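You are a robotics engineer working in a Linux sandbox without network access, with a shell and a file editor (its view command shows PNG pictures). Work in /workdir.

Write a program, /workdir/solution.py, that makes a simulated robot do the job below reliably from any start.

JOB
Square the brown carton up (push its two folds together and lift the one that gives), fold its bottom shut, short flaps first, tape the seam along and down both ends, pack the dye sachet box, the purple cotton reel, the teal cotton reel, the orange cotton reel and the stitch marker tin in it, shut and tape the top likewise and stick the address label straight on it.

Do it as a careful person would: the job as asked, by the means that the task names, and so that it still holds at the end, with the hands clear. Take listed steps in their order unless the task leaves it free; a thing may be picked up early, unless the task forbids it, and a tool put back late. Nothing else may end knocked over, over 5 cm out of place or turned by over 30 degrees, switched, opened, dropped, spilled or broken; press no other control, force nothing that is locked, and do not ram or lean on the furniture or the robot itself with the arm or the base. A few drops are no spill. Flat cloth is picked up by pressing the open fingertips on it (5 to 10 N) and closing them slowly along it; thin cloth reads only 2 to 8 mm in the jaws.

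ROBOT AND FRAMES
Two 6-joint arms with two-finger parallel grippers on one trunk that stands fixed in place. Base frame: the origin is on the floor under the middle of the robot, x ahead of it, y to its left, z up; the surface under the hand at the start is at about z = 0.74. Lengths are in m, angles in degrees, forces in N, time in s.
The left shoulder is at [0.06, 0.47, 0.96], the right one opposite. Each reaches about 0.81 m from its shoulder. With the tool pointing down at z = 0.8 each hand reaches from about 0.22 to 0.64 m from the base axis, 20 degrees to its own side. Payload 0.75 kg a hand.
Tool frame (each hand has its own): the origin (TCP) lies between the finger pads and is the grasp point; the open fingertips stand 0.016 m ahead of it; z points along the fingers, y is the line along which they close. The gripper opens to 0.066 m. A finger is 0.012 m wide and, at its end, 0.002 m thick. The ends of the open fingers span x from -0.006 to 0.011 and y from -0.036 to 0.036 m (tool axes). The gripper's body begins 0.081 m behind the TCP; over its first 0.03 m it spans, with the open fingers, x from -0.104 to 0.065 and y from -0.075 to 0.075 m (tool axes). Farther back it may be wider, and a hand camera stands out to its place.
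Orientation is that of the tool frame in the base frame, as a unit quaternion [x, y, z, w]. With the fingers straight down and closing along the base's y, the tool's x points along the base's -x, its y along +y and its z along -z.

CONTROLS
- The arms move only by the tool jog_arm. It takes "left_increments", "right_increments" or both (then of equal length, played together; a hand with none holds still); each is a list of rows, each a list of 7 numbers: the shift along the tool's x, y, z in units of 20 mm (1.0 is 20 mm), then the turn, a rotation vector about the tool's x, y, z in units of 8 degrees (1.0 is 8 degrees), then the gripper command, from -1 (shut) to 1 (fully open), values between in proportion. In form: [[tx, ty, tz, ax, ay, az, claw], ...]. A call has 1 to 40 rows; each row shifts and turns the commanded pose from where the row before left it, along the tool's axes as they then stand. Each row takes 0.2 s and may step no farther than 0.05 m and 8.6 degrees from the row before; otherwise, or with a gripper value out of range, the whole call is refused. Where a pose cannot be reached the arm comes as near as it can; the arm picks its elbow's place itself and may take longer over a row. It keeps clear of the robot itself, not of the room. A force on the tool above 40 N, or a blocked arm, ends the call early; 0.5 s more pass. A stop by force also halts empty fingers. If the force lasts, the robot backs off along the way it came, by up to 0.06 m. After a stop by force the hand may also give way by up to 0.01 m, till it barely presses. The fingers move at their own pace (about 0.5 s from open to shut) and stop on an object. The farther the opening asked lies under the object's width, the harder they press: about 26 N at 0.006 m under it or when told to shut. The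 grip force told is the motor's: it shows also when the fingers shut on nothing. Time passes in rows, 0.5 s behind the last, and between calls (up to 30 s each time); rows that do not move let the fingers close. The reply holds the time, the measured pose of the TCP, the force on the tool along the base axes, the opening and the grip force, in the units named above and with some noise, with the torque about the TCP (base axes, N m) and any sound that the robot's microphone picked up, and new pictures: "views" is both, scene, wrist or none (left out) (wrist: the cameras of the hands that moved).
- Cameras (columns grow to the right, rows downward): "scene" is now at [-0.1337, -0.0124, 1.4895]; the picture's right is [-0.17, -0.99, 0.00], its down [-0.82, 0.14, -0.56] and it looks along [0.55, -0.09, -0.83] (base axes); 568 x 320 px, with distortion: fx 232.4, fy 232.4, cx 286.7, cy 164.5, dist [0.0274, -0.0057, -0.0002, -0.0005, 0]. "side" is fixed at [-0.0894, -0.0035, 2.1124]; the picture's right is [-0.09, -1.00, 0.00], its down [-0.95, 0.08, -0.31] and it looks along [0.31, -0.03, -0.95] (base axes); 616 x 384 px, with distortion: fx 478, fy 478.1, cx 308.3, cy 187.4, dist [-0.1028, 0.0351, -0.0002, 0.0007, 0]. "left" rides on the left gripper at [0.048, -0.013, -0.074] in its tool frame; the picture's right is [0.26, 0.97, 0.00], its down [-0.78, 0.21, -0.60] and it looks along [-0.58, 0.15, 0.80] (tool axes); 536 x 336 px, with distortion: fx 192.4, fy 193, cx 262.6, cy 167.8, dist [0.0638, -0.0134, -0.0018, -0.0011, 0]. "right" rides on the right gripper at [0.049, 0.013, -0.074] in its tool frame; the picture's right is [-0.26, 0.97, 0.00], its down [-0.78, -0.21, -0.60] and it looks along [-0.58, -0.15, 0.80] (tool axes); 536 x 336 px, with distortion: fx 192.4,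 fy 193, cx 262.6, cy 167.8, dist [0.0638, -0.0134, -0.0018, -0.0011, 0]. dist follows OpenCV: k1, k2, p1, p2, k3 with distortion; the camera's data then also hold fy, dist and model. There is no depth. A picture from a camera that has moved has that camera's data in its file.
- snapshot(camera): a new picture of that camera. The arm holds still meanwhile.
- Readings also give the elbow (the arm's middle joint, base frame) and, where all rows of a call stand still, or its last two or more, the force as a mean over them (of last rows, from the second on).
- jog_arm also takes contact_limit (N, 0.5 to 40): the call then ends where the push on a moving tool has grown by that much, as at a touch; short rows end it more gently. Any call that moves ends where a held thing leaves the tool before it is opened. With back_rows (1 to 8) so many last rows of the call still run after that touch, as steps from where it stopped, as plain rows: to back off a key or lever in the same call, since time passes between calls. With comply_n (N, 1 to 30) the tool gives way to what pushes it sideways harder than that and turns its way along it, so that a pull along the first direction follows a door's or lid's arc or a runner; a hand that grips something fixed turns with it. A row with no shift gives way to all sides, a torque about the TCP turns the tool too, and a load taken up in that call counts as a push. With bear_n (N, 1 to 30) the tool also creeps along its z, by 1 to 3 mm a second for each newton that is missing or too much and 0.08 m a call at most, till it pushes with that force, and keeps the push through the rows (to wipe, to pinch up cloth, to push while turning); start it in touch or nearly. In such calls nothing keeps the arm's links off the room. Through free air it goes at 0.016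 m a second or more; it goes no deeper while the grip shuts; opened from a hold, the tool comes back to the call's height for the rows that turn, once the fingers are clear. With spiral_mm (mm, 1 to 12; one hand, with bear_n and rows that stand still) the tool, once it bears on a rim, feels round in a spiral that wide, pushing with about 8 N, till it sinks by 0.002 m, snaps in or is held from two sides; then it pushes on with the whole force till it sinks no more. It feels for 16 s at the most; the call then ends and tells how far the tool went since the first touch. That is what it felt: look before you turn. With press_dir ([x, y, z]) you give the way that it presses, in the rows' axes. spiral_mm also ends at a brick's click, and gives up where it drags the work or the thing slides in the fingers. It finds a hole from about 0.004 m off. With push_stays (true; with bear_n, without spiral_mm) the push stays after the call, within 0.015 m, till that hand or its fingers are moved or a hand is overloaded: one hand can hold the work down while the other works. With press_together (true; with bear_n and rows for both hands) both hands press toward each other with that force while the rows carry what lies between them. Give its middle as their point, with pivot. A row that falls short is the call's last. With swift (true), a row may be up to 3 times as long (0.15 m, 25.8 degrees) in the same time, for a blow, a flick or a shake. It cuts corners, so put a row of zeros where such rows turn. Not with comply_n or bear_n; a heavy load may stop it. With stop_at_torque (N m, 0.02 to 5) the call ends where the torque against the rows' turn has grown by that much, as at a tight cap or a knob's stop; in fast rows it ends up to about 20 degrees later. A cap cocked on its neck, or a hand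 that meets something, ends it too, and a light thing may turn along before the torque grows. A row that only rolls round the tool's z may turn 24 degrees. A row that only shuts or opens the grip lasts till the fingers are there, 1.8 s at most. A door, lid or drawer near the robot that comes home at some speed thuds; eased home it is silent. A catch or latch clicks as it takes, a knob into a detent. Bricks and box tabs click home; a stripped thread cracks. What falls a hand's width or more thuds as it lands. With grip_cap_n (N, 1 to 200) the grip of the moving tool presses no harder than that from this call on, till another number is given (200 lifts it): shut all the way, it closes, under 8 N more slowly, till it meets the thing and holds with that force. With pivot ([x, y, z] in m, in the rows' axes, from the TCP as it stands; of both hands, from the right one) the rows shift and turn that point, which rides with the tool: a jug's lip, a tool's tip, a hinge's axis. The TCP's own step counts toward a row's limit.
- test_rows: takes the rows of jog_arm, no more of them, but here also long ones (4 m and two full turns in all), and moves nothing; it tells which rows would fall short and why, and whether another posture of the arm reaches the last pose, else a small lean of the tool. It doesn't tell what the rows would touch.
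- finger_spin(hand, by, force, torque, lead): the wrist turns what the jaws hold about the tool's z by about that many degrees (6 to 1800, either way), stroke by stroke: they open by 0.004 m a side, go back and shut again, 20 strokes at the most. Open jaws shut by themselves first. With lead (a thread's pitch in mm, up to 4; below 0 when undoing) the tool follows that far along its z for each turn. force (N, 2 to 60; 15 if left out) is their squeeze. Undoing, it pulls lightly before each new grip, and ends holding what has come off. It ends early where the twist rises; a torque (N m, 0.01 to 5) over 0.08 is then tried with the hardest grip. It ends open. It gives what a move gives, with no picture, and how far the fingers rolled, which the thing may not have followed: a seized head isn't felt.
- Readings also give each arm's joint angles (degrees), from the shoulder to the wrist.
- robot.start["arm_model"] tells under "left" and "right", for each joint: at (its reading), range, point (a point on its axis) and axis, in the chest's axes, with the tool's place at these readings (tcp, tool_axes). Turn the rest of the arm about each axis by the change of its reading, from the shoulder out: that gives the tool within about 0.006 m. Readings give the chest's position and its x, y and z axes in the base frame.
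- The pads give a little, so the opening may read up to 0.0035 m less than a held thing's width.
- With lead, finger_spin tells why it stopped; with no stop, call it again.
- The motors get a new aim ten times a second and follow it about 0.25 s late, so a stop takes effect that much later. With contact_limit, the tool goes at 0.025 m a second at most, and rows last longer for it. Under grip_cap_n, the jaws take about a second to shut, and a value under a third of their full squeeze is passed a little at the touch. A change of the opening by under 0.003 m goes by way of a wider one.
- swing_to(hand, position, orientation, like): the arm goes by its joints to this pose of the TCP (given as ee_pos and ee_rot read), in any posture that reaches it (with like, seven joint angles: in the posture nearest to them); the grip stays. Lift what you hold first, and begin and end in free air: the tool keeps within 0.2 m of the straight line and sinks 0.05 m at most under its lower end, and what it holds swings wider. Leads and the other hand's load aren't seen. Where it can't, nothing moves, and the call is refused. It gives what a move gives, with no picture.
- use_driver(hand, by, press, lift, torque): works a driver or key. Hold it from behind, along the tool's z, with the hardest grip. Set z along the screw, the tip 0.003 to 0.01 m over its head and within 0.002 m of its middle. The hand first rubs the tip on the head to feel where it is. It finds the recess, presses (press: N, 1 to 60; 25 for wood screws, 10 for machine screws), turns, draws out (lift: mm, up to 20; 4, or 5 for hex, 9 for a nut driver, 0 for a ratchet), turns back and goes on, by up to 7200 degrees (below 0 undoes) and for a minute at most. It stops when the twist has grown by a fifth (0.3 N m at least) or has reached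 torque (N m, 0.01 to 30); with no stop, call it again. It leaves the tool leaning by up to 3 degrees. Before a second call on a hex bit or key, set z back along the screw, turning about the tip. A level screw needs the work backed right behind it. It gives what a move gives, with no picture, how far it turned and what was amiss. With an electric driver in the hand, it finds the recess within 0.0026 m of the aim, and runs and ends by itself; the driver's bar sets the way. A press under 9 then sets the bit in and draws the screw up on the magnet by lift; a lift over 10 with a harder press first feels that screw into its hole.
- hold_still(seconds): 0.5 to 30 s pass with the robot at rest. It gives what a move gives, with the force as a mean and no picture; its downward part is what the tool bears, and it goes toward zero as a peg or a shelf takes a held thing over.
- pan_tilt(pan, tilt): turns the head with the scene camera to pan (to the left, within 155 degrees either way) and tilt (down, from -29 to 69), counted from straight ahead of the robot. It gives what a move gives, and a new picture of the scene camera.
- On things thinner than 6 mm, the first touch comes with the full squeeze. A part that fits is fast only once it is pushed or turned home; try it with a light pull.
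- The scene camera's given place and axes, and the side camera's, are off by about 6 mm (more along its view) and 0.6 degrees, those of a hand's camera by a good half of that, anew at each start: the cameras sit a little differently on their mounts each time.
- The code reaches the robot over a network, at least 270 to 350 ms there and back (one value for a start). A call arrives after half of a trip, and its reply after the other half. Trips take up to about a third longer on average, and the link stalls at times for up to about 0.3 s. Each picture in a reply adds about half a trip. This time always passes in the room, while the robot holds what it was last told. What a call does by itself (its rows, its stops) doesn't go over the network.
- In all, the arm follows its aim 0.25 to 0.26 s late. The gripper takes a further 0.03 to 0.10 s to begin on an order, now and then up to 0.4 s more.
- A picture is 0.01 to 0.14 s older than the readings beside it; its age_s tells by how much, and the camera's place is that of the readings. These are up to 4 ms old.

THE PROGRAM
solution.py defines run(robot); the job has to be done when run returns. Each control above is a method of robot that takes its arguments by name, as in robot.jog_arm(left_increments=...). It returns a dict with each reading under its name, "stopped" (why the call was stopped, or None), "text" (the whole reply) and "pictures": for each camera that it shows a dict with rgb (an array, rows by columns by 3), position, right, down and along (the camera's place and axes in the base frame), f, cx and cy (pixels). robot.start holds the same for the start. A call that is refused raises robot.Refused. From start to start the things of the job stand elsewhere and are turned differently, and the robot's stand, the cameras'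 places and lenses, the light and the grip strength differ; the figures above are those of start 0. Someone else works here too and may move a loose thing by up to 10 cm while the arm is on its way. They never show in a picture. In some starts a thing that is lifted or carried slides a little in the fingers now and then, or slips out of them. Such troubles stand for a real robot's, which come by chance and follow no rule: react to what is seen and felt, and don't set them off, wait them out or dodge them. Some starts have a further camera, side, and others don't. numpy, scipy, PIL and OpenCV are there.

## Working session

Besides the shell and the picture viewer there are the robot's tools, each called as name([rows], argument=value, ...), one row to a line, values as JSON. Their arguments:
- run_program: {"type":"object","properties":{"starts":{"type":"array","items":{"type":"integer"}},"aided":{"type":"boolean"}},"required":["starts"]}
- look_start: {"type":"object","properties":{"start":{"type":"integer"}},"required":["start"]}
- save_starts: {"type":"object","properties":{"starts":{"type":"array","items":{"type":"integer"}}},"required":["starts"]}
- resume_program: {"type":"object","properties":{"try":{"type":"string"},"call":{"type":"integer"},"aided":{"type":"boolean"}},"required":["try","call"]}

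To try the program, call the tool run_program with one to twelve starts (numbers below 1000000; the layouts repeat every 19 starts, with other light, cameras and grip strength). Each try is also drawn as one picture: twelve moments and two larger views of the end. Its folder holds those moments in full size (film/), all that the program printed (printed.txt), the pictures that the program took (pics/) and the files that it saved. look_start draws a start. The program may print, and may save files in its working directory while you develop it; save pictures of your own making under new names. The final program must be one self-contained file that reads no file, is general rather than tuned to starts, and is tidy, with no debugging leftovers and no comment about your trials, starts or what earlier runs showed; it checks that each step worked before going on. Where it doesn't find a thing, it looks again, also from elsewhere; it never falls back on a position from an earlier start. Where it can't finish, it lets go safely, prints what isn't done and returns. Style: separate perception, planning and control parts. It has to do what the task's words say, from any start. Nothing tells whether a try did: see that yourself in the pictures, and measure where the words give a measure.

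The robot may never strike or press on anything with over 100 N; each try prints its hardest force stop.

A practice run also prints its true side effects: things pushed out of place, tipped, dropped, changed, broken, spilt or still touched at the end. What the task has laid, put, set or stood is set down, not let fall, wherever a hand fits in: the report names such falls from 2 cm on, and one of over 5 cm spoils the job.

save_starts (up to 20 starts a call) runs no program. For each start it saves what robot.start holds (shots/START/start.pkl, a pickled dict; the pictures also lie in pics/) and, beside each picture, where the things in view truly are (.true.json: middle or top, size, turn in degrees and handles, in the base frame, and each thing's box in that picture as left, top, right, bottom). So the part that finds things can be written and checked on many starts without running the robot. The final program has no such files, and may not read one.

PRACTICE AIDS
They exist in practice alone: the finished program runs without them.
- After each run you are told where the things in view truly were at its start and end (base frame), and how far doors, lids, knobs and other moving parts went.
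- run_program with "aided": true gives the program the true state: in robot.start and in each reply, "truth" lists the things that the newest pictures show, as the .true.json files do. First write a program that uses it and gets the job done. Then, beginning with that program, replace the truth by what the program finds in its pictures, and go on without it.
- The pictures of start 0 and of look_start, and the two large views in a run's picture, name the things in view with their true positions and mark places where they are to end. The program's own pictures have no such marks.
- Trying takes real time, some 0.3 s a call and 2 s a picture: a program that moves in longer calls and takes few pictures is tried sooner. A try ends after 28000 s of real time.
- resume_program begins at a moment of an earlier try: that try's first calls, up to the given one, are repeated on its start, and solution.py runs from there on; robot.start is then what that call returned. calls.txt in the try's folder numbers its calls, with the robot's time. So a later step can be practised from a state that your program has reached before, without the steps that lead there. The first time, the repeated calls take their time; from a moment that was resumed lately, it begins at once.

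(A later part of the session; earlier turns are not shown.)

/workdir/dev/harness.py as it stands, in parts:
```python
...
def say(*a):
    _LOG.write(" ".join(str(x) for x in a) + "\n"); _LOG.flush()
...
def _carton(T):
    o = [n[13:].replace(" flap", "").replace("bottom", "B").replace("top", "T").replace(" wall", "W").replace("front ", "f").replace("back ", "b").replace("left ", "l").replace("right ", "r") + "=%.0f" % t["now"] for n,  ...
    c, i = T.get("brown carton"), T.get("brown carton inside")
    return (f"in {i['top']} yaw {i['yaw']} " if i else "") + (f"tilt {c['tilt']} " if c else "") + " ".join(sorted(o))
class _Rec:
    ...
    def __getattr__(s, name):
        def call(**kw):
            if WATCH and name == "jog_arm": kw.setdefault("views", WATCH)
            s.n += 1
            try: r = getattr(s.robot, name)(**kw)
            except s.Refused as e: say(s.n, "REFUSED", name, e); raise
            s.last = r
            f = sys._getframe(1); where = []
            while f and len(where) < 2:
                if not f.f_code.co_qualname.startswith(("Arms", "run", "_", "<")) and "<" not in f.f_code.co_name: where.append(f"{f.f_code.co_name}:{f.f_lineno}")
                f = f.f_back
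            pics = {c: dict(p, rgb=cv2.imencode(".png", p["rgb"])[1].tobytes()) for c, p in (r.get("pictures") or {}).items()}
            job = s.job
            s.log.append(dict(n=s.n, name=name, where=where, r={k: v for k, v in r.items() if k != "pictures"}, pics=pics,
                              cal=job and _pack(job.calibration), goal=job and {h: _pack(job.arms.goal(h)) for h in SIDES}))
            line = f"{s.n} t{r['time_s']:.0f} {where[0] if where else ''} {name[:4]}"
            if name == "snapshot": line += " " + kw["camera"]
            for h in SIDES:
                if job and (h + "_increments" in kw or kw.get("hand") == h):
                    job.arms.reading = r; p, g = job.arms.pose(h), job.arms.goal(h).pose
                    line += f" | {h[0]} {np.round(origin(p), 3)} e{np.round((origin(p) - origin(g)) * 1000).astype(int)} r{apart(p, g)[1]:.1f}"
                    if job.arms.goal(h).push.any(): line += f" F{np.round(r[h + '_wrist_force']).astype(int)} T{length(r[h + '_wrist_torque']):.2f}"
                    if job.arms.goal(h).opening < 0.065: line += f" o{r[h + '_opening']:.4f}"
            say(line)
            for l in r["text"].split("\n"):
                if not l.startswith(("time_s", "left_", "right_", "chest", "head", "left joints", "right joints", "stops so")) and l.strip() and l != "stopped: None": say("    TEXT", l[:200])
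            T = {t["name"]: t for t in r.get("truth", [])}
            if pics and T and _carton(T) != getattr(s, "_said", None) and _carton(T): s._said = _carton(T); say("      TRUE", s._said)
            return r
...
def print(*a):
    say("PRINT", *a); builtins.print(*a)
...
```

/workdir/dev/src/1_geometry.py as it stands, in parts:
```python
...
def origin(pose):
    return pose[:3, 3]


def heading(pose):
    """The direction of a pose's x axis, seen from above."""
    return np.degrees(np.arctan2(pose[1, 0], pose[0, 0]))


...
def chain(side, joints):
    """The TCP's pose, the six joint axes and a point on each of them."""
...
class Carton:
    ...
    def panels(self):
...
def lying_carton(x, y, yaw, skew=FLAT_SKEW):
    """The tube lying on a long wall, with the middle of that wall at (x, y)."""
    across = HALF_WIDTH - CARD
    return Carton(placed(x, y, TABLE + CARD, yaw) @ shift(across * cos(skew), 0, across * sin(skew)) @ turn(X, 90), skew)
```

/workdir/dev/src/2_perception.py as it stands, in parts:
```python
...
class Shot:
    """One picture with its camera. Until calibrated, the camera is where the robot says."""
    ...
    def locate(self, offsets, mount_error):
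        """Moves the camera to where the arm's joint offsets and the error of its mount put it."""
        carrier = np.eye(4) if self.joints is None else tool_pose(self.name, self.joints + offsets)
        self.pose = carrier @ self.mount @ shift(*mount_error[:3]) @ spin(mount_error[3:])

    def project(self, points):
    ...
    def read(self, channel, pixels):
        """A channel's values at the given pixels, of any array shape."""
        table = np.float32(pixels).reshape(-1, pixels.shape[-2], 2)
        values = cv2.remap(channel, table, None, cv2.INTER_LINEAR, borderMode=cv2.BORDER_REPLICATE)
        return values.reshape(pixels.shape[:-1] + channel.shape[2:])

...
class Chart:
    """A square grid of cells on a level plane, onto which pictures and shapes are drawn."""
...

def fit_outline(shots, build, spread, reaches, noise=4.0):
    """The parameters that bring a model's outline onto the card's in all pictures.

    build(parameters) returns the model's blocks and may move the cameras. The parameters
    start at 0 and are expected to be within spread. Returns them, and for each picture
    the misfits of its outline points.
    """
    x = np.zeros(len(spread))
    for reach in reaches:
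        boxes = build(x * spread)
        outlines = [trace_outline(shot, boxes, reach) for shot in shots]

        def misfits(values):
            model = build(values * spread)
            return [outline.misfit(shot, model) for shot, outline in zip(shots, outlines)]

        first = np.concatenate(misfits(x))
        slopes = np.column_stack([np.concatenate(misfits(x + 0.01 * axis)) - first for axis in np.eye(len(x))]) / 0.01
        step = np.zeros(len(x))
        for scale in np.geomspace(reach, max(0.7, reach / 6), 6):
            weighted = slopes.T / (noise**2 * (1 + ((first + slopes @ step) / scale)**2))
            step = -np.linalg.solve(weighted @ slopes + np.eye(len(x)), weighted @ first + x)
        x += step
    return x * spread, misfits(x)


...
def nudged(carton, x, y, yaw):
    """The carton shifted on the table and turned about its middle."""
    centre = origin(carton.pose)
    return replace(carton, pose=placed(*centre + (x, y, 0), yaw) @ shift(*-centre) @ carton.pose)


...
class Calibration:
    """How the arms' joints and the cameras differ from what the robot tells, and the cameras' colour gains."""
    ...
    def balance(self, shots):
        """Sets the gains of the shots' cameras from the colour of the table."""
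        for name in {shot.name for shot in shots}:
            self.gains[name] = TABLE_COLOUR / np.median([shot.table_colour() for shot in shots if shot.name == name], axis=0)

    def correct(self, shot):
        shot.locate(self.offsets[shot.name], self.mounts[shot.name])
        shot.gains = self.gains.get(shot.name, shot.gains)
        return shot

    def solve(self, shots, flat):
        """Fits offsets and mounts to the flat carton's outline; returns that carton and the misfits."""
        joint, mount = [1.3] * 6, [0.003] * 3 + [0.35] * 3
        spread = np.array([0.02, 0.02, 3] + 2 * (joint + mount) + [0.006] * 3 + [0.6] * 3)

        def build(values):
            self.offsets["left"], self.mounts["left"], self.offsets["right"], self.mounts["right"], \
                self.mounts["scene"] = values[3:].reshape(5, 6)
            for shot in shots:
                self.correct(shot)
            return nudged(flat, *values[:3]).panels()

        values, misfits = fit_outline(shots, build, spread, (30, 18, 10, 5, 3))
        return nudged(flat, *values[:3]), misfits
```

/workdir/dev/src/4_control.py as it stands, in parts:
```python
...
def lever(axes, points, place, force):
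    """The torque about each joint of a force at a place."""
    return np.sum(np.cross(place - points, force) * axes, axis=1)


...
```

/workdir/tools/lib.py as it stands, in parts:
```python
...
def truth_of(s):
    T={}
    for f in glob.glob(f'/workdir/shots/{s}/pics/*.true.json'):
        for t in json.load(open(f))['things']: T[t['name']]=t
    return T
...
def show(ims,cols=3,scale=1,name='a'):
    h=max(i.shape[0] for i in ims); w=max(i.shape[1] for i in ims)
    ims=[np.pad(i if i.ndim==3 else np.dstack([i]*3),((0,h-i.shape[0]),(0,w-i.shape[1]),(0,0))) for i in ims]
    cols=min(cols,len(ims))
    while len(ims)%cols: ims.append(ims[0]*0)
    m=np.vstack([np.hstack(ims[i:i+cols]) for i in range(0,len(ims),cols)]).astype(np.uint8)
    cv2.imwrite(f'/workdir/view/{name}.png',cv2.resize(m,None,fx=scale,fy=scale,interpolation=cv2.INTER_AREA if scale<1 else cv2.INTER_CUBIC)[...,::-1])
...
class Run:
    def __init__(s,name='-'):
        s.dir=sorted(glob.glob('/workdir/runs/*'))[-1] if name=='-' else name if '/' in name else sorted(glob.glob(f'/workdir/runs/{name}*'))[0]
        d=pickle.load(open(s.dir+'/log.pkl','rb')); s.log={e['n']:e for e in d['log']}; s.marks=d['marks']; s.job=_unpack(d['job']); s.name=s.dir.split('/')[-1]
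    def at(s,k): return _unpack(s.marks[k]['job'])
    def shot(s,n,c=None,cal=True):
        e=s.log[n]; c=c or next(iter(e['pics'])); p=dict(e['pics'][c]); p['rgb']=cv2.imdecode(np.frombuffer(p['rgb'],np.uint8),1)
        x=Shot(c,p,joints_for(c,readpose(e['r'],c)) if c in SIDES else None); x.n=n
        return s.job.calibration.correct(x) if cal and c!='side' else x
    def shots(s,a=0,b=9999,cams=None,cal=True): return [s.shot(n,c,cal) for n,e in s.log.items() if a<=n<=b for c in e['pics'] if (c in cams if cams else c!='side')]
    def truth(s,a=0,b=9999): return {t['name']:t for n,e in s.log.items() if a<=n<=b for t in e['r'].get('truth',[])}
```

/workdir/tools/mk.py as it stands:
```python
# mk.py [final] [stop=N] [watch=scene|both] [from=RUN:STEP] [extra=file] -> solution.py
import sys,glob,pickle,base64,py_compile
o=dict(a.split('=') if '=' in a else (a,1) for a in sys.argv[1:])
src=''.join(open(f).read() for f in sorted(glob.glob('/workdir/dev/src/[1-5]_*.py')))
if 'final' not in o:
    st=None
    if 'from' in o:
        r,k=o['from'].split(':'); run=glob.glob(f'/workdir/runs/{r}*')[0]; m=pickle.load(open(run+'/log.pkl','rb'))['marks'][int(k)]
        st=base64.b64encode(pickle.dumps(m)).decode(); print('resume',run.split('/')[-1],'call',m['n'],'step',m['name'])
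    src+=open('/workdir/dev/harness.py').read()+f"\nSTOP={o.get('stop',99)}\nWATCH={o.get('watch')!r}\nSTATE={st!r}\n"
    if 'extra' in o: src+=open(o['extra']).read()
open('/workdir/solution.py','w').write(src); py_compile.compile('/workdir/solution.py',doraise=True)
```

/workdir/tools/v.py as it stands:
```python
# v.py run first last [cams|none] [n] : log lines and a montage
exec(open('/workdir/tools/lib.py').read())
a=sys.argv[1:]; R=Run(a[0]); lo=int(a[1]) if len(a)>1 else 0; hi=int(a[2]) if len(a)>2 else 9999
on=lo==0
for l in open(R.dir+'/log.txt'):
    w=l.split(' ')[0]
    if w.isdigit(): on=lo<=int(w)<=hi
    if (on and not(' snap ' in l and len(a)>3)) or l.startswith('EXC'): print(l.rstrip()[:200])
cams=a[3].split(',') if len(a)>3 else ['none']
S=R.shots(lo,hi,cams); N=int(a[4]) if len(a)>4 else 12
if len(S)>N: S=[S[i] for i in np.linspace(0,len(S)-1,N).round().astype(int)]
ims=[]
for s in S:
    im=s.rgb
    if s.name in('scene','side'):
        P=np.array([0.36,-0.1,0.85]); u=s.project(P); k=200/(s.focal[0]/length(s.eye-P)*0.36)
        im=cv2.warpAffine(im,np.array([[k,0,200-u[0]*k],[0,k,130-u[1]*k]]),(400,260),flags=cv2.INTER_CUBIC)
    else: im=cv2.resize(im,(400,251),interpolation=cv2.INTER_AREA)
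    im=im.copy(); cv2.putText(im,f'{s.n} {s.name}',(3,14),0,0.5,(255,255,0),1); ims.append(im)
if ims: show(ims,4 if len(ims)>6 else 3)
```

run_program(starts=[13,5], aided=true)

```text
start 13: the program ran to its end; ended at 8 s after 5 calls; force stops 0; side effects: none; picture: runs/044_start13/film.png
truly, at the start (base frame, m): brown carton middle [0.336, -0.261, 0.742], turned -90.0 degrees; dye sachet box middle [0.304, 0.121, 0.755], turned 20.0 degrees; brown carton inside top [0.291, -0.261, 0.818], turned -90.0 degrees; purple cotton reel middle [0.333, -0.08, 0.761], turned 81.0 degrees; teal cotton reel middle [0.295, 0.229, 0.761], turned -146.0 degrees; orange cotton reel middle [0.408, 0.098, 0.761], turned 88.0 degrees; stitch marker tin middle [0.255, -0.018, 0.753], turned -139.0 degrees; address label middle [0.476, -0.028, 0.815], turned -83.0 degrees; label feeder middle [0.502, -0.025, 0.777], turned -83.0 degrees; brown carton left wall middle [0.336, -0.226, 0.748], turned to 2.0 degrees (shut 90.0, open 0.0); brown carton back wall middle [0.335, -0.411, 0.751], turned to 178.0 degrees (shut 90.0, open 0.0); brown carton front top flap middle [0.424, -0.261, 0.742], turned to 0.0 degrees (shut 90.0, open 0.0); brown carton left top flap middle [0.421, -0.226, 0.748], turned to 0.0 degrees (shut 90.0, open 0.0); brown carton back top flap middle [0.424, -0.411, 0.751], turned to 0.0 degrees (shut 90.0, open 0.0); brown carton front bottom flap middle [0.247, -0.26, 0.742], turned to 0.0 degrees (shut 90.0, open 0.0); brown carton left bottom flap middle [0.251, -0.225, 0.748], turned to 0.0 degrees (shut 90.0, open 0.0)
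truly, at the end (base frame, m): brown carton middle [0.336, -0.261, 0.742], turned -90.0 degrees; dye sachet box middle [0.304, 0.121, 0.755], turned 20.0 degrees; brown carton inside top [0.291, -0.261, 0.818], turned -90.0 degrees; purple cotton reel middle [0.333, -0.08, 0.761], turned 81.0 degrees; teal cotton reel middle [0.295, 0.229, 0.761], turned -146.0 degrees; orange cotton reel middle [0.408, 0.098, 0.761], turned 88.0 degrees; stitch marker tin middle [0.255, -0.018, 0.753], turned -139.0 degrees; address label middle [0.476, -0.028, 0.815], turned -83.0 degrees; red tape gun middle [0.373, -0.694, 0.769], turned 12.0 degrees; brown carton back wall middle [0.335, -0.411, 0.751], turned to 178.0 degrees (shut 90.0, open 0.0); brown carton back bottom flap middle [0.246, -0.41, 0.751], turned to 0.0 degrees (shut 90.0, open 0.0); brown carton back top flap middle [0.424, -0.411, 0.751], turned to 0.0 degrees (shut 90.0, open 0.0); leaflet middle [0.629, -0.369, 0.873], turned -91.0 degrees
truly, parts that move: brown carton left wall turns from 90 (shut) to 0 (open) degrees: 2 at the start, 2 to 2 on the way, 2 at the end; brown carton back wall turns from 90 (shut) to 0 (open) degrees: 178 at the start, 178 to 178 on the way, 178 at the end; brown carton front top flap turns from 90 (shut) to 0 (open) degrees: 0 at the start, 0 to 0 on the way, 0 at the end; brown carton left top flap turns from 90 (shut) to 0 (open) degrees: 0 at the start, 0 to 0 on the way, 0 at the end; brown carton back top flap turns from 90 (shut) to 0 (open) degrees: 0 at the start, 0 to 0 on the way, 0 at the end; brown carton front bottom flap turns from 90 (shut) to 0 (open) degrees: 0 at the start, 0 to 0 on the way, 0 at the end; brown carton left bottom flap turns from 90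 (shut) to 0 (open) degrees: 0 at the start, 0 to 0 on the way, 0 at the end; brown carton back bottom flap turns from 90 (shut) to 0 (open) degrees: 0 at the start, 0 to 0 on the way, 0 at the end

start 5: the program ran to its end; ended at 8 s after 5 calls; force stops 0; side effects: none; picture: runs/044_start5/film.png
truly, at the start (base frame, m): dye sachet box middle [0.286, 0.185, 0.755], turned -95.0 degrees; brown carton inside top [0.222, -0.266, 0.818], turned -83.0 degrees; purple cotton reel middle [0.216, -0.069, 0.761], turned -74.0 degrees; teal cotton reel middle [0.415, -0.072, 0.761], turned 74.0 degrees; orange cotton reel middle [0.32, -0.032, 0.761], turned -102.0 degrees; stitch marker tin middle [0.341, 0.087, 0.753], turned 126.0 degrees; address label middle [0.45, 0.11, 0.815], turned -65.0 degrees; label feeder middle [0.473, 0.121, 0.777], turned -65.0 degrees; brown carton left top flap middle [0.346, -0.215, 0.748], turned to 0.0 degrees (shut 90.0, open 0.0); brown carton left wall middle [0.261, -0.226, 0.748], turned to 2.0 degrees (shut 90.0, open 0.0); brown carton front top flap middle [0.354, -0.249, 0.742], turned to 0.0 degrees (shut 90.0, open 0.0); brown carton back top flap middle [0.373, -0.398, 0.751], turned to 0.0 degrees (shut 90.0, open 0.0); brown carton back wall middle [0.285, -0.409, 0.751], turned to 178.0 degrees (shut 90.0, open 0.0); brown carton left bottom flap middle [0.177, -0.236, 0.748], turned to 0.0 degrees (shut 90.0, open 0.0); brown carton front bottom flap middle [0.178, -0.272, 0.742], turned to 0.0 degrees (shut 90.0, open 0.0); brown carton back bottom flap middle [0.197, -0.42, 0.751], turned to 0.0 degrees (shut 90.0, open 0.0)
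truly, at the end (base frame, m): dye sachet box middle [0.286, 0.185, 0.755], turned -95.0 degrees; brown carton inside top [0.222, -0.266, 0.818], turned -83.0 degrees; purple cotton reel middle [0.216, -0.069, 0.761], turned -74.0 degrees; teal cotton reel middle [0.415, -0.072, 0.761], turned 74.0 degrees; orange cotton reel middle [0.32, -0.032, 0.761], turned -102.0 degrees; stitch marker tin middle [0.341, 0.087, 0.753], turned 126.0 degrees; address label middle [0.45, 0.11, 0.815], turned -65.0 degrees; red tape gun middle [0.442, -0.666, 0.769], turned 17.0 degrees; brown carton right wall middle [0.289, -0.444, 0.744], turned to 2.0 degrees (shut 90.0, open 0.0); brown carton back wall middle [0.285, -0.409, 0.751], turned to 178.0 degrees (shut 90.0, open 0.0); brown carton back bottom flap middle [0.197, -0.42, 0.751], turned to 0.0 degrees (shut 90.0, open 0.0); brown carton back top flap middle [0.373, -0.398, 0.751], turned to 0.0 degrees (shut 90.0, open 0.0)
truly, parts that move: brown carton left top flap turns from 90 (shut) to 0 (open) degrees: 0 at the start, 0 to 0 on the way, 0 at the end; brown carton left wall turns from 90 (shut) to 0 (open) degrees: 2 at the start, 2 to 2 on the way, 2 at the end; brown carton front top flap turns from 90 (shut) to 0 (open) degrees: 0 at the start, 0 to 0 on the way, 0 at the end; brown carton back top flap turns from 90 (shut) to 0 (open) degrees: 0 at the start, 0 to 0 on the way, 0 at the end; brown carton back wall turns from 90 (shut) to 0 (open) degrees: 178 at the start, 178 to 178 on the way, 178 at the end; brown carton left bottom flap turns from 90 (shut) to 0 (open) degrees: 0 at the start, 0 to 0 on the way, 0 at the end; brown carton front bottom flap turns from 90 (shut) to 0 (open) degrees: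 0 at the start, 0 to 0 on the way, 0 at the end; brown carton back bottom flap turns from 90 (shut) to 0 (open) degrees: 0 at the start, 0 to 0 on the way, 0 at the end
```

```bash
cd /workdir && cat runs/044_start13/log.txt | tail -30
```

```text
== 0 survey (call 0)
1 t2 survey:889 swin | l [0.303 0.58  1.061] e[3 1 1] r0.3
2 t5 survey:889 swin | r [ 0.303 -0.582  1.06 ] e[ 3 -2  0] r0.3
3 t6 survey:890 jog_ | l [0.302 0.58  1.06 ] e[2 0 0] r0.3 | r [ 0.303 -0.582  1.06 ] e[ 3 -2  0] r0.3
4 t7 survey:891 pan_
      TRUE in [0.291, -0.261, 0.818] yaw -90.0 tilt 0 backW=178
EXC Traceback (most recent call last):
  File "solution.py", line 981, in run
    say(f"== {k} {name} (call {rec.n})"); step()
                                          ~~~~^^
  File "solution.py", line 892, in survey
    shots = [self.look("scene")]
             ~~~~~~~~~^^^^^^^^^
  File "solution.py", line 884, in look
    return self.calibration.correct(Shot(camera, *self.arms.snapshot(camera)))
                                                  ~~~~~~~~~~~~~~~~~~^^^^^^^^
  File "solution.py", line 771, in snapshot
    reply = self.robot.snapshot(camera=camera)
  File "solution.py", line 950, in call
    line = f"{s.n} t{r['time_s']:.0f} {where[0] if where else ''} {name[:4]}"
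                     ~^^^^^^^^^^
KeyError: 'time_s'
```

```bash
cd /workdir && sed -i "s/t{r\['time_s'\]:.0f}/t{r.get('time_s',0):.0f}/" dev/harness.py && python3 tools/mk.py
```

```text
(no output)
```

run_program(starts=[13,5], aided=true)

```text
start 13: the program ran to its end; ended at 88 s after 43 calls; force stops 0; side effects: none; picture: runs/045_start13/film.png
truly, at the start (base frame, m): brown carton middle [0.336, -0.261, 0.742], turned -90.0 degrees; dye sachet box middle [0.304, 0.121, 0.755], turned 20.0 degrees; brown carton inside top [0.291, -0.261, 0.818], turned -90.0 degrees; purple cotton reel middle [0.333, -0.08, 0.761], turned 81.0 degrees; teal cotton reel middle [0.295, 0.229, 0.761], turned -146.0 degrees; orange cotton reel middle [0.408, 0.098, 0.761], turned 88.0 degrees; stitch marker tin middle [0.255, -0.018, 0.753], turned -139.0 degrees; address label middle [0.476, -0.028, 0.815], turned -83.0 degrees; label feeder middle [0.502, -0.025, 0.777], turned -83.0 degrees; brown carton left wall middle [0.336, -0.226, 0.748], turned to 2.0 degrees (shut 90.0, open 0.0); brown carton back wall middle [0.335, -0.411, 0.751], turned to 178.0 degrees (shut 90.0, open 0.0); brown carton front top flap middle [0.424, -0.261, 0.742], turned to 0.0 degrees (shut 90.0, open 0.0); brown carton left top flap middle [0.421, -0.226, 0.748], turned to 0.0 degrees (shut 90.0, open 0.0); brown carton back top flap middle [0.424, -0.411, 0.751], turned to 0.0 degrees (shut 90.0, open 0.0); brown carton front bottom flap middle [0.247, -0.26, 0.742], turned to 0.0 degrees (shut 90.0, open 0.0); brown carton left bottom flap middle [0.251, -0.225, 0.748], turned to 0.0 degrees (shut 90.0, open 0.0)
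truly, at the end (base frame, m): brown carton middle [0.336, -0.261, 0.742], turned -90.0 degrees; dye sachet box middle [0.304, 0.121, 0.755], turned 20.0 degrees; brown carton inside top [0.291, -0.261, 0.818], turned -90.0 degrees; purple cotton reel middle [0.333, -0.08, 0.761], turned 81.0 degrees; teal cotton reel middle [0.295, 0.229, 0.761], turned -146.0 degrees; orange cotton reel middle [0.408, 0.098, 0.761], turned 88.0 degrees; stitch marker tin middle [0.255, -0.018, 0.753], turned -139.0 degrees; address label middle [0.476, -0.028, 0.815], turned -83.0 degrees; red tape gun middle [0.373, -0.694, 0.769], turned 12.0 degrees; brown carton back wall middle [0.335, -0.411, 0.751], turned to 178.0 degrees (shut 90.0, open 0.0); brown carton back bottom flap middle [0.246, -0.41, 0.751], turned to 0.0 degrees (shut 90.0, open 0.0); brown carton back top flap middle [0.424, -0.411, 0.751], turned to 0.0 degrees (shut 90.0, open 0.0)
truly, parts that move: brown carton left wall turns from 90 (shut) to 0 (open) degrees: 2 at the start, 2 to 2 on the way, 2 at the end; brown carton back wall turns from 90 (shut) to 0 (open) degrees: 178 at the start, 178 to 178 on the way, 178 at the end; brown carton front top flap turns from 90 (shut) to 0 (open) degrees: 0 at the start, 0 to 0 on the way, 0 at the end; brown carton left top flap turns from 90 (shut) to 0 (open) degrees: 0 at the start, 0 to 0 on the way, 0 at the end; brown carton back top flap turns from 90 (shut) to 0 (open) degrees: 0 at the start, 0 to 0 on the way, 0 at the end; brown carton front bottom flap turns from 90 (shut) to 0 (open) degrees: 0 at the start, 0 to 0 on the way, 0 at the end; brown carton left bottom flap turns from 90 (shut) to 0 (open) degrees: 0 at the start, 0 to 0 on the way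, 0 at the end; brown carton back bottom flap turns from 90 (shut) to 0 (open) degrees: 0 at the start, 0 to 0 on the way, 0 at the end

start 5: the program ran to its end; ended at 86 s after 43 calls; force stops 0; side effects: none; picture: runs/045_start5/film.png
truly, at the start (base frame, m): dye sachet box middle [0.286, 0.185, 0.755], turned -95.0 degrees; brown carton inside top [0.222, -0.266, 0.818], turned -83.0 degrees; purple cotton reel middle [0.216, -0.069, 0.761], turned -74.0 degrees; teal cotton reel middle [0.415, -0.072, 0.761], turned 74.0 degrees; orange cotton reel middle [0.32, -0.032, 0.761], turned -102.0 degrees; stitch marker tin middle [0.341, 0.087, 0.753], turned 126.0 degrees; address label middle [0.45, 0.11, 0.815], turned -65.0 degrees; label feeder middle [0.473, 0.121, 0.777], turned -65.0 degrees; brown carton left top flap middle [0.346, -0.215, 0.748], turned to 0.0 degrees (shut 90.0, open 0.0); brown carton left wall middle [0.261, -0.226, 0.748], turned to 2.0 degrees (shut 90.0, open 0.0); brown carton front top flap middle [0.354, -0.249, 0.742], turned to 0.0 degrees (shut 90.0, open 0.0); brown carton back top flap middle [0.373, -0.398, 0.751], turned to 0.0 degrees (shut 90.0, open 0.0); brown carton back wall middle [0.285, -0.409, 0.751], turned to 178.0 degrees (shut 90.0, open 0.0); brown carton left bottom flap middle [0.177, -0.236, 0.748], turned to 0.0 degrees (shut 90.0, open 0.0); brown carton front bottom flap middle [0.178, -0.272, 0.742], turned to 0.0 degrees (shut 90.0, open 0.0); brown carton back bottom flap middle [0.197, -0.42, 0.751], turned to 0.0 degrees (shut 90.0, open 0.0)
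truly, at the end (base frame, m): brown carton middle [0.266, -0.26, 0.742], turned -83.0 degrees; dye sachet box middle [0.286, 0.185, 0.755], turned -95.0 degrees; brown carton inside top [0.222, -0.266, 0.818], turned -83.0 degrees; purple cotton reel middle [0.216, -0.069, 0.761], turned -74.0 degrees; teal cotton reel middle [0.415, -0.072, 0.761], turned 74.0 degrees; orange cotton reel middle [0.32, -0.032, 0.761], turned -102.0 degrees; stitch marker tin middle [0.341, 0.087, 0.753], turned 126.0 degrees; address label middle [0.45, 0.11, 0.815], turned -65.0 degrees; red tape gun middle [0.442, -0.666, 0.769], turned 17.0 degrees; brown carton right wall middle [0.289, -0.444, 0.744], turned to 2.0 degrees (shut 90.0, open 0.0); brown carton back wall middle [0.285, -0.409, 0.751], turned to 178.0 degrees (shut 90.0, open 0.0); brown carton back bottom flap middle [0.197, -0.42, 0.751], turned to 0.0 degrees (shut 90.0, open 0.0); brown carton back top flap middle [0.373, -0.398, 0.751], turned to 0.0 degrees (shut 90.0, open 0.0)
truly, parts that move: brown carton left top flap turns from 90 (shut) to 0 (open) degrees: 0 at the start, 0 to 0 on the way, 0 at the end; brown carton left wall turns from 90 (shut) to 0 (open) degrees: 2 at the start, 2 to 2 on the way, 2 at the end; brown carton front top flap turns from 90 (shut) to 0 (open) degrees: 0 at the start, 0 to 0 on the way, 0 at the end; brown carton back top flap turns from 90 (shut) to 0 (open) degrees: 0 at the start, 0 to 0 on the way, 0 at the end; brown carton back wall turns from 90 (shut) to 0 (open) degrees: 178 at the start, 178 to 178 on the way, 178 at the end; brown carton left bottom flap turns from 90 (shut) to 0 (open) degrees: 0 at the start, 0 to 0 on the way, 0 at the end; brown carton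 front bottom flap turns from 90 (shut) to 0 (open) degrees: 0 at the start, 0 to 0 on the way, 0 at the end; brown carton back bottom flap turns from 90 (shut) to 0 (open) degrees: 0 at the start, 0 to 0 on the way, 0 at the end
```

```bash
cd /workdir && python3 tools/v.py 045_start5 0 999 left,right,scene 20
```

```text
== 0 survey (call 0)
1 t2 survey:889 swin | l [0.302 0.58  1.06 ] e[2 0 0] r0.6
2 t5 survey:889 swin | r [ 0.302 -0.58   1.061] e[3 0 1] r0.1
3 t6 survey:890 jog_ | l [0.302 0.58  1.06 ] e[2 0 0] r0.7 | r [ 0.302 -0.58   1.061] e[2 0 1] r0.1
4 t7 survey:891 pan_
      TRUE in [0.222, -0.266, 0.818] yaw -83.0 backW=178
    TEXT taken
6 t16 survey:900 jog_ | l [ 0.218 -0.11   0.996] e[-3  0  3] r0.3
    TEXT taken
      TRUE in [0.222, -0.266, 0.818] yaw -83.0 tilt 0 backW=178 leftW=2
8 t18 survey:900 jog_ | l [ 0.285 -0.112  0.992] e[ 1 -1  3] r0.6
    TEXT taken
10 t20 survey:900 jog_ | l [ 0.22  -0.108  0.992] e[-2 -1  1] r0.9
    TEXT taken
12 t23 survey:900 jog_ | l [ 0.351 -0.108  0.995] e[5 2 4] r0.6
    TEXT taken
14 t30 survey:900 jog_ | l [ 0.214 -0.11   0.991] e[1 0 1] r0.1
    TEXT taken
      TRUE in [0.222, -0.266, 0.818] yaw -83.0 backW=178 leftW=2
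16 t34 survey:900 jog_ | l [ 0.344 -0.111  0.994] e[1 0 1] r0.2
    TEXT taken
      TRUE in [0.222, -0.266, 0.818] yaw -83.0 tilt 0 backW=178 leftW=2
18 t38 survey:900 jog_ | l [ 0.34  -0.111  0.995] e[ 1 -1  2] r0.4
    TEXT taken
20 t41 survey:900 jog_ | l [ 0.338 -0.193  0.983] e[-3  1  1] r0.5
    TEXT taken
      TRUE in [0.222, -0.266, 0.818] yaw -83.0 backW=178 leftW=2
22 t45 survey:900 jog_ | l [0.304 0.034 0.976] e[2 0 2] r0.4
    TEXT taken
      TRUE in [0.222, -0.266, 0.818] yaw -83.0 tilt 0 backW=178 leftW=2
24 t50 survey:902 jog_ | l [0.302 0.58  1.062] e[2 0 2] r0.1
25 t52 survey:900 jog_ | r [ 0.218 -0.48   0.981] e[2 1 2] r0.3
    TEXT taken
27 t56 survey:900 jog_ | r [ 0.336 -0.407  0.974] e[-1  1  0] r0.1
    TEXT taken
29 t59 survey:900 jog_ | r [ 0.341 -0.556  0.917] e[ 1 -1  1] r0.2
    TEXT taken
      TRUE in [0.222, -0.266, 0.818] yaw -83.0 tilt 0 backW=178 rightW=2
31 t62 survey:900 jog_ | r [ 0.342 -0.404  0.974] e[0 1 1] r0.3
    TEXT taken
      TRUE in [0.222, -0.266, 0.818] yaw -83.0 tilt 0 backW=178 leftW=2
33 t65 survey:900 jog_ | r [ 0.224 -0.336  0.975] e[ 1  0 -1] r0.1
    TEXT taken
35 t71 survey:900 jog_ | r [ 0.336 -0.33   0.975] e[ 0 -2  0] r0.4
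    TEXT taken
37 t75 survey:900 jog_ | r [ 0.342 -0.329  0.974] e[ 1 -1  1] r0.4
    TEXT taken
39 t78 survey:900 jog_ | r [ 0.344 -0.561  0.989] e[-2 -1 -2] r0.2
    TEXT taken
      TRUE in [0.222, -0.266, 0.818] yaw -83.0 tilt 0 backW=178 rightW=2
41 t84 survey:900 jog_ | r [ 0.303 -0.705  0.974] e[ 0 -1  0] r0.3
    TEXT taken
43 t86 survey:902 jog_ | r [ 0.302 -0.581  1.062] e[ 2 -1  2] r0.4
== 1 end (call 43)Traceback (most recent call last):
  File "/workdir/tools/v.py", line 10, in <module>
    S=R.shots(lo,hi,cams); N=int(a[4]) if len(a)>4 else 12
  File "<string>", line 39, in shots
  File "<string>", line 37, in shot
  File "<string>", line 11, in readpose
KeyError: 'left_ee_pos'
```

```bash
cd /workdir && python3 - <<'E'
f='tools/lib.py'; s=open(f).read()
s=s.replace("s.name=s.dir.split('/')[-1]\n","s.name=s.dir.split('/')[-1]\n        last=next((e['r'] for e in s.log.values() if 'left_ee_pos' in e['r']),{})\n        for e in s.log.values(): last=e['r']=dict({k:v for k,v in last.items() if k!='truth'},**e['r'])\n")
open(f,'w').write(s)
f='dev/harness.py'; s=open(f).read()
s=s.replace('l != "stopped: None"','l not in ("stopped: None", "taken")').replace('''.replace("front ", "f").replace("back ", "b").replace("left ", "l").replace("right ", "r")''','''.replace("front", "f").replace("back", "b").replace("left", "l").replace("right", "r").replace(" ", "")''')
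s=s.replace('''if pics and T and _carton(T) != getattr(s, "_said", None) and _carton(T): s._said = _carton(T); say("      TRUE", s._said)''','''if pics and T and "survey" not in str(where) and _carton(T) not in ("", getattr(s, "_said", None)): s._said = _carton(T); say("      TRUE", s._said)''')
s=s.replace('''            line = f"{s.n} t''','''            if "survey" in str(where) and not r.get("stopped") and "out of reach" not in r["text"]: return r
            line = f"{s.n} t''')
open(f,'w').write(s)
E
python3 tools/v.py 045_start5 0 999 left,right,scene 20 | tail -1
```

```text
== 1 end (call 43)
```

View /workdir/view/a.png

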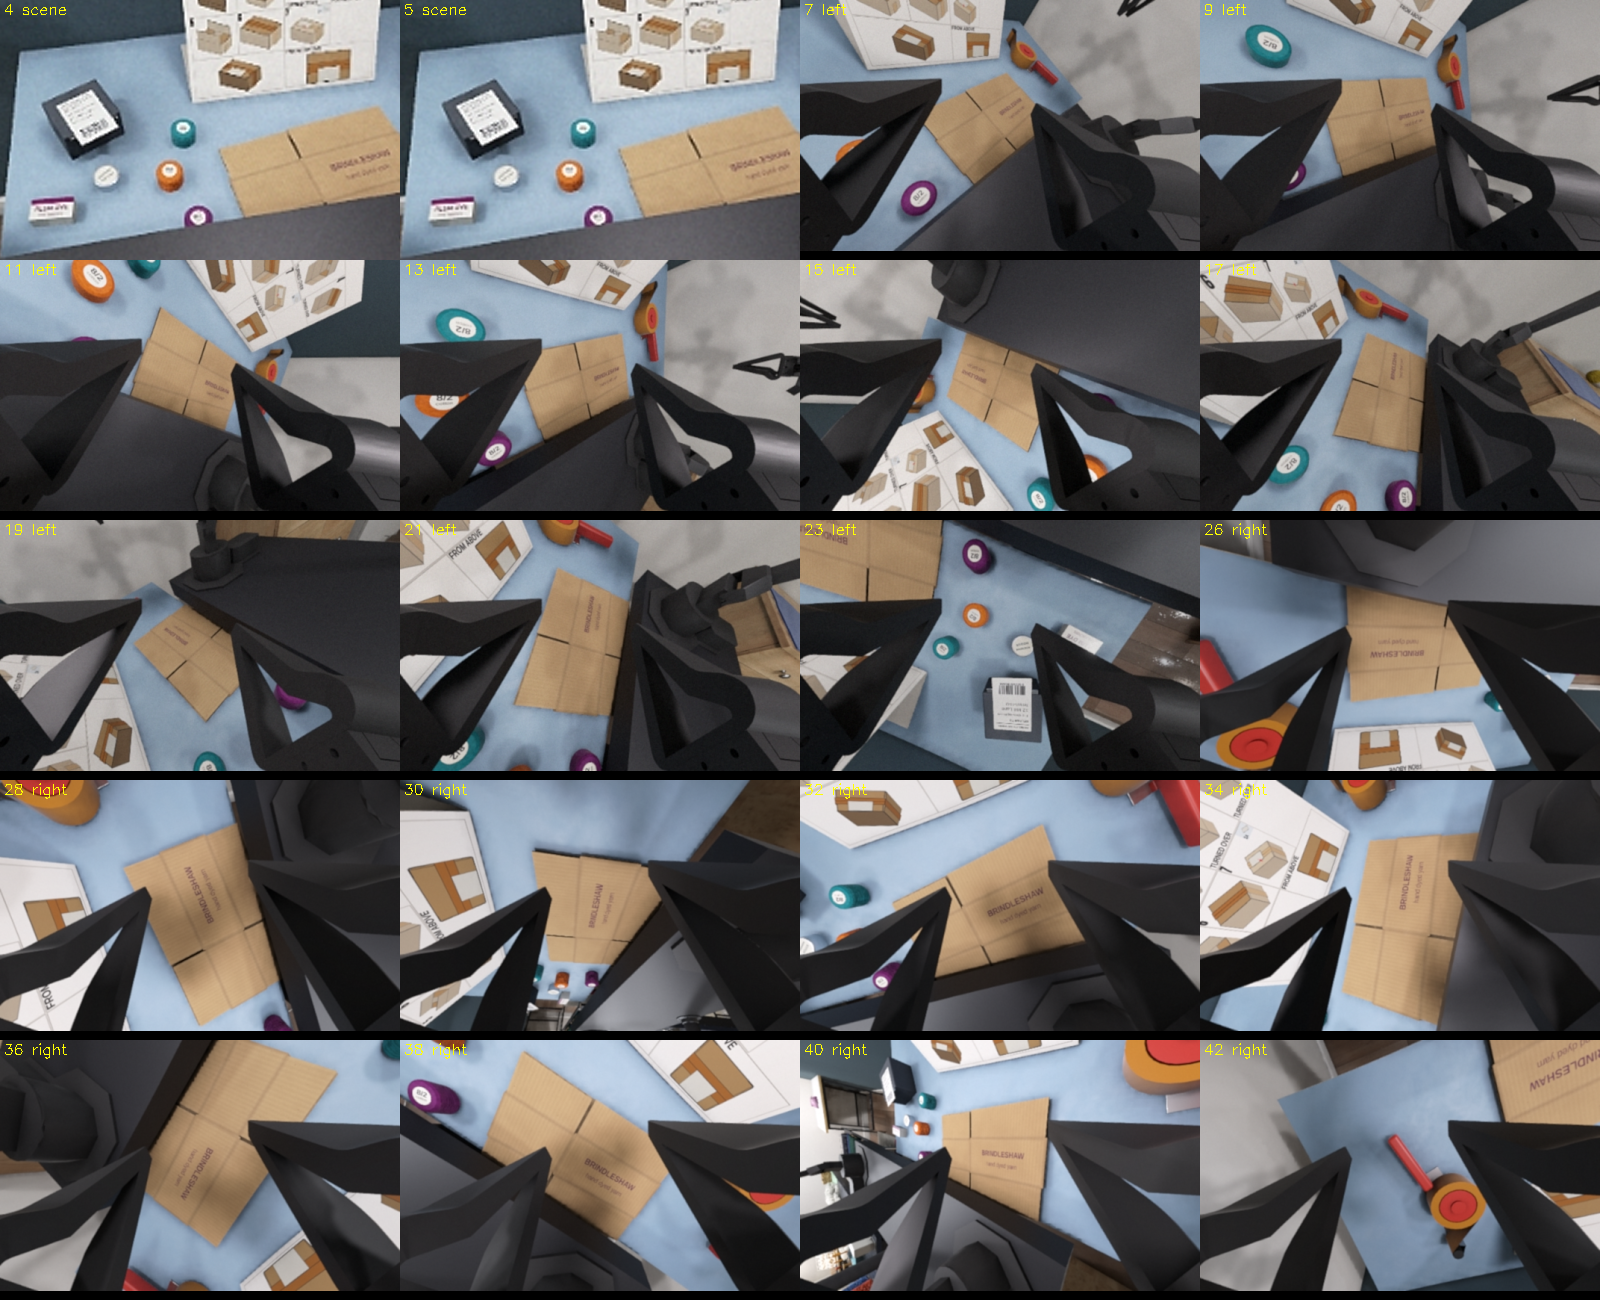

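```bash
cd /workdir && cat > tools/t_plate.py <<'E'
exec(open('/workdir/tools/lib.py').read())
ims=[]
for name in('045_start5','045_start13'):
    R=Run(name); S=R.shots(5); c=R.job.carton; T=R.truth(); t=T['brown carton']
    print(origin(c.pose),heading(c.pose),origin(lying_carton(*t['centre'][:2],t['yaw']).pose),R.job.calibration.offsets,T.get('leaflet'))
    xs=np.arange(0.1,0.24,0.001); zs=np.arange(0.70,0.88,0.001); ys=np.arange(-0.35,0.1,0.01)
    P=np.stack(np.broadcast_arrays(xs[None,:,None],ys[None,None,:],zs[::-1,None,None]),-1); tot=0
    for s in S:
        L=np.log(s.light+0.05); g=np.hypot(cv2.Sobel(L,-1,1,0),cv2.Sobel(L,-1,0,1))
        v=s.at(np.minimum(g,0.8).astype(np.float32),P.reshape(-1,len(ys),3)).reshape(len(zs),len(xs),-1); tot=tot+v.mean(-1)**2
    ims.append(cv2.resize(np.clip(tot/tot.max()*255,0,255),None,fx=3,fy=3))
    m=cv2.dilate(tot,np.ones((15,15)))
    print([(round(xs[j],3),round(zs[::-1][i],3),round(float(tot[i,j]),2)) for i,j in zip(*np.nonzero((tot==m)&(tot>0.4*tot.max())))])
show(ims)
E
python3 tools/t_plate.py
```

```text
[ 0.2853 -0.3386  0.7456] -82.50578209472086 [ 0.2751 -0.3344  0.7456] {'left': array([-1.2943, -0.3858, -0.7499,  3.8099, -0.6765,  2.2439]), 'right': array([ 0.7137,  0.5515,  0.0657, -3.2715, -3.3215,  3.665 ]), 'scene': array([0., 0., 0., 0., 0., 0.])} {'name': 'leaflet', 'centre': [0.601, -0.318, 0.873], 'size': [0.42, 0.193, 0.265], 'yaw': -91.0, 'tilt': 0, 'foot_top_z': [0.74, 1.005]}
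[(np.float64(0.185), np.float64(0.832), 3.37), (np.float64(0.218), np.float64(0.806), 2.77), (np.float64(0.157), np.float64(0.796), 1.73), (np.float64(0.208), np.float64(0.788), 3.33), (np.float64(0.142), np.float64(0.777), 1.73), (np.float64(0.186), np.float64(0.769), 3.54), (np.float64(0.135), np.float64(0.768), 1.77), (np.float64(0.184), np.float64(0.749), 4.22), (np.float64(0.118), np.float64(0.746), 1.81), (np.float64(0.1), np.float64(0.723), 1.82), (np.float64(0.155), np.float64(0.719), 2.58), (np.float64(0.15), np.float64(0.711), 2.6), (np.float64(0.145), np.float64(0.703), 2.61)]
[ 0.3437 -0.3356  0.7456] -90.45235725168679 [ 0.336  -0.336   0.7456] {'left': array([-1.5432, -0.4228,  0.6075,  3.7372, -1.5192,  1.5437]), 'right': array([-1.4538,  0.6093, -0.6704,  3.8127, -1.7898, -0.9271]), 'scene': array([0., 0., 0., 0., 0., 0.])} {'name': 'leaflet', 'centre': [0.629, -0.369, 0.873], 'size': [0.42, 0.193, 0.265], 'yaw': -91.0, 'tilt': 0, 'foot_top_z': [0.74, 1.005]}
[(np.float64(0.191), np.float64(0.842), 3.24), (np.float64(0.189), np.float64(0.811), 2.49), (np.float64(0.198), np.float64(0.79), 2.66), (np.float64(0.184), np.float64(0.751), 4.48), (np.float64(0.172), np.float64(0.724), 3.07)]
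```

View /workdir/view/a.png

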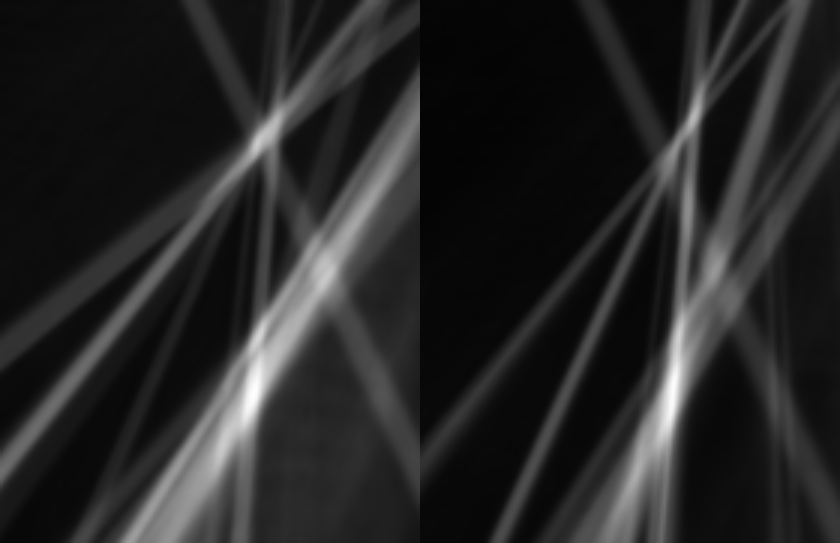

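```bash
cd /workdir && cat > tools/t_cal2.py <<'E'
exec(open('/workdir/tools/lib.py').read())
def weight(side,q):
    pose,axes,points=chain(side,q)
    return 1.155*lever(axes,points,points[2],-Z)*(np.arange(6)<2)+0.064*lever(axes,points,points[3],-Z)+lever(axes,points,points[3]+0.1*pose[:3,2]-0.012*pose[:3,0],-Z)
for name in sys.argv[1:]:
    R=Run(name); S=R.shots(5,43); t=R.truth(0,43)['brown carton']; true=lying_carton(*t['centre'][:2],t['yaw']); flat=R.at(1).carton
    for sj,sg,noise in((1.3,0,4),(2.5,0,4),(2.5,0,2),(2.5,1,2)):
        joint, mount = [0.6,0.6,0.6,sj,sj,sj], [0.003] * 3 + [0.35] * 3
        spread = np.array([0.02, 0.02, 3] + 2 * (joint + mount) + [0.006] * 3 + [0.6] * 3+[1e-6+sg*k for k in (0,2,2,20,20,0)]); cal=Calibration(gains=R.job.calibration.gains)
        W={id(s):weight(s.name,s.joints) if s.joints is not None else 0 for s in S}
        def build(v):
            o=dict(zip(('lo','left','ro','right','scene'),v[3:33].reshape(5,6)))
            for s in S: s.locate(o[s.name[0]+'o']+v[33:]*W[id(s)] if s.joints is not None else 0,o[s.name])
            return nudged(flat,*v[:3]).panels()
        v,m=fit_outline(S,build,spread,(30,18,10,5,3,3),noise); c=nudged(flat,*v[:3])
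        print(name,sj,sg,noise,'gauge',((origin(c.pose)-origin(true.pose))*1000).round(1)[:2],round(heading(c.pose)-t['yaw'],1),'med',np.round(np.mean([np.median(abs(x)) for x in m if len(x)]),2),'n',sum(map(len,m)),'off',v[3:9].round(1),v[15:21].round(1),'mount',(v[9:12]*1000).round(),(v[21:24]*1000).round(),v[33:].round(1))
    print([round(float(np.median(abs(x))),1) for x in m if len(x)])
E
python3 tools/t_cal2.py 045_start5 045_start13
```

```text
045_start5 1.3 0 4 gauge [10.3 -4.7] 0.4 med 0.27 n 1697 off [-1.2 -0.4 -0.8  3.7 -0.7  2.2] [ 0.6  0.4  0.2 -3.3 -3.4  3.6] mount [3. 2. 0.] [-1. -1.  6.] [ 0. -0. -0.  0. -0. -0.]
045_start5 2.5 0 4 gauge [ 9.5 -4.3] 0.4 med 0.27 n 1691 off [-1.2 -0.4 -0.7  3.8 -0.7  2.4] [ 0.7  0.3  0.4 -3.3 -3.5  4.1] mount [ 3.  2. -0.] [-1. -1.  5.] [ 0. -0. -0.  0. -0. -0.]
045_start5 2.5 0 2 gauge [ 9.7 -2.6] 0.3 med 0.27 n 1677 off [-1.4 -0.4 -0.7  4.  -0.6  2.3] [ 1.1  0.1  0.3 -3.3 -3.4  4.4] mount [ 3.  2. -2.] [-0. -1.  7.] [ 0. -0. -0.  0. -0.  0.]
045_start5 2.5 1 2 gauge [ 9.6 -2.3] 0.4 med 0.19 n 1682 off [-1.4 -0.3 -0.4  4.  -0.6  2.3] [ 1.1  0.2  0.3 -3.2 -3.2  4.4] mount [ 4.  2. -2.] [-1. -0.  7.] [ 0.  -0.1 -0.5  1.6 -0.4 -0. ]
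[0.1, 0.1, 0.2, 0.2, 0.2, 0.3, 0.2, 0.3, 0.2, 0.2, 0.1, 0.3, 0.1, 0.2, 0.2, 0.2, 0.1, 0.2, 0.4]
045_start13 1.3 0 4 gauge [6.9 1.5] -0.4 med 0.3 n 2421 off [-1.5 -0.3  0.6  3.7 -1.5  1.6] [-1.2  0.4 -0.4  3.8 -1.9 -0.8] mount [ 0.  1. -6.] [-0. -1.  0.] [ 0. -0. -0.  0. -0.  0.]
045_start13 2.5 0 4 gauge [6.7 1.3] -0.3 med 0.26 n 2420 off [-1.5 -0.3  0.6  3.8 -1.5  1.8] [-1.2  0.4 -0.4  3.8 -2.  -0.9] mount [ 0.  1. -6.] [-0. -1. -0.] [ 0. -0. -0.  0. -0.  0.]
045_start13 2.5 0 2 gauge [7.  1.4] -0.3 med 0.25 n 2422 off [-1.5 -0.3  0.5  3.8 -1.5  1.8] [-1.2  0.6 -0.6  3.8 -1.9 -1. ] mount [ 0.  0. -6.] [-0. -1. -0.] [ 0.  0. -0.  0. -0.  0.]
045_start13 2.5 1 2 gauge [6.6 1.4] -0.3 med 0.26 n 2422 off [-1.5 -0.5  0.7  3.8 -1.5  1.8] [-1.3  0.5 -0.6  3.9 -1.8 -1. ] mount [ 0.  0. -6.] [-0. -2.  0.] [ 0.   0.  -0.   2.2  0.5 -0. ]
[0.4, 0.2, 0.3, 0.1, 0.1, 0.2, 0.2, 0.1, 0.2, 0.5, 0.3, 0.2, 0.4, 0.2, 0.3, 0.3, 0.2, 0.3, 0.5]
```

```bash
cd /workdir && python3 - <<'E'
f='dev/src/2_perception.py'; s=open(f).read()
s=s.replace("joint, mount = [1.3] * 6,","joint, mount = [0.8] * 3 + [2.5] * 3,").replace("(30, 18, 10, 5, 3))","(40, 24, 12, 6, 3))").replace("reaches, noise=4.0","reaches, noise=3.0")
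open(f,'w').write(s)
E
cat > tools/t_ch.py <<'E'
exec(open('/workdir/tools/lib.py').read())
ims=[]
def view(s,c):
    ch=Chart(c,0.24,0.0024); P=ch.points.transpose(1,0,2)[::-1,::-1]
    a=np.clip(s.read(s.colour,s.project(P))*200,0,255); w=np.clip((s.at(s.warmth,P)+0.12)/0.16,0,1)*255
    return np.vstack([a,np.dstack([w]*3)])
for k in(0,1,2,3,5,7,9,14,17,18):
    d=pickle.load(open(f'/workdir/shots/{k}/start.pkl','rb')); s=Shot('scene',d['pictures']['scene']); cal=Calibration(); cal.balance([s]); cal.correct(s)
    T=truth_of(k); ims.append(view(s,[0.38,T['brown carton inside']['top'][1]+0.32,0.77]))
for n,i,y in(('045_start5',23,0.08),('045_start13',23,0.08),('045_start5',5,0.08),('045_start13',5,0.08)): ims.append(view(Run(n).shot(i),[0.38,y,0.77]))
show(ims,7)
E
python3 tools/t_ch.py
```

```text
(no output)
```

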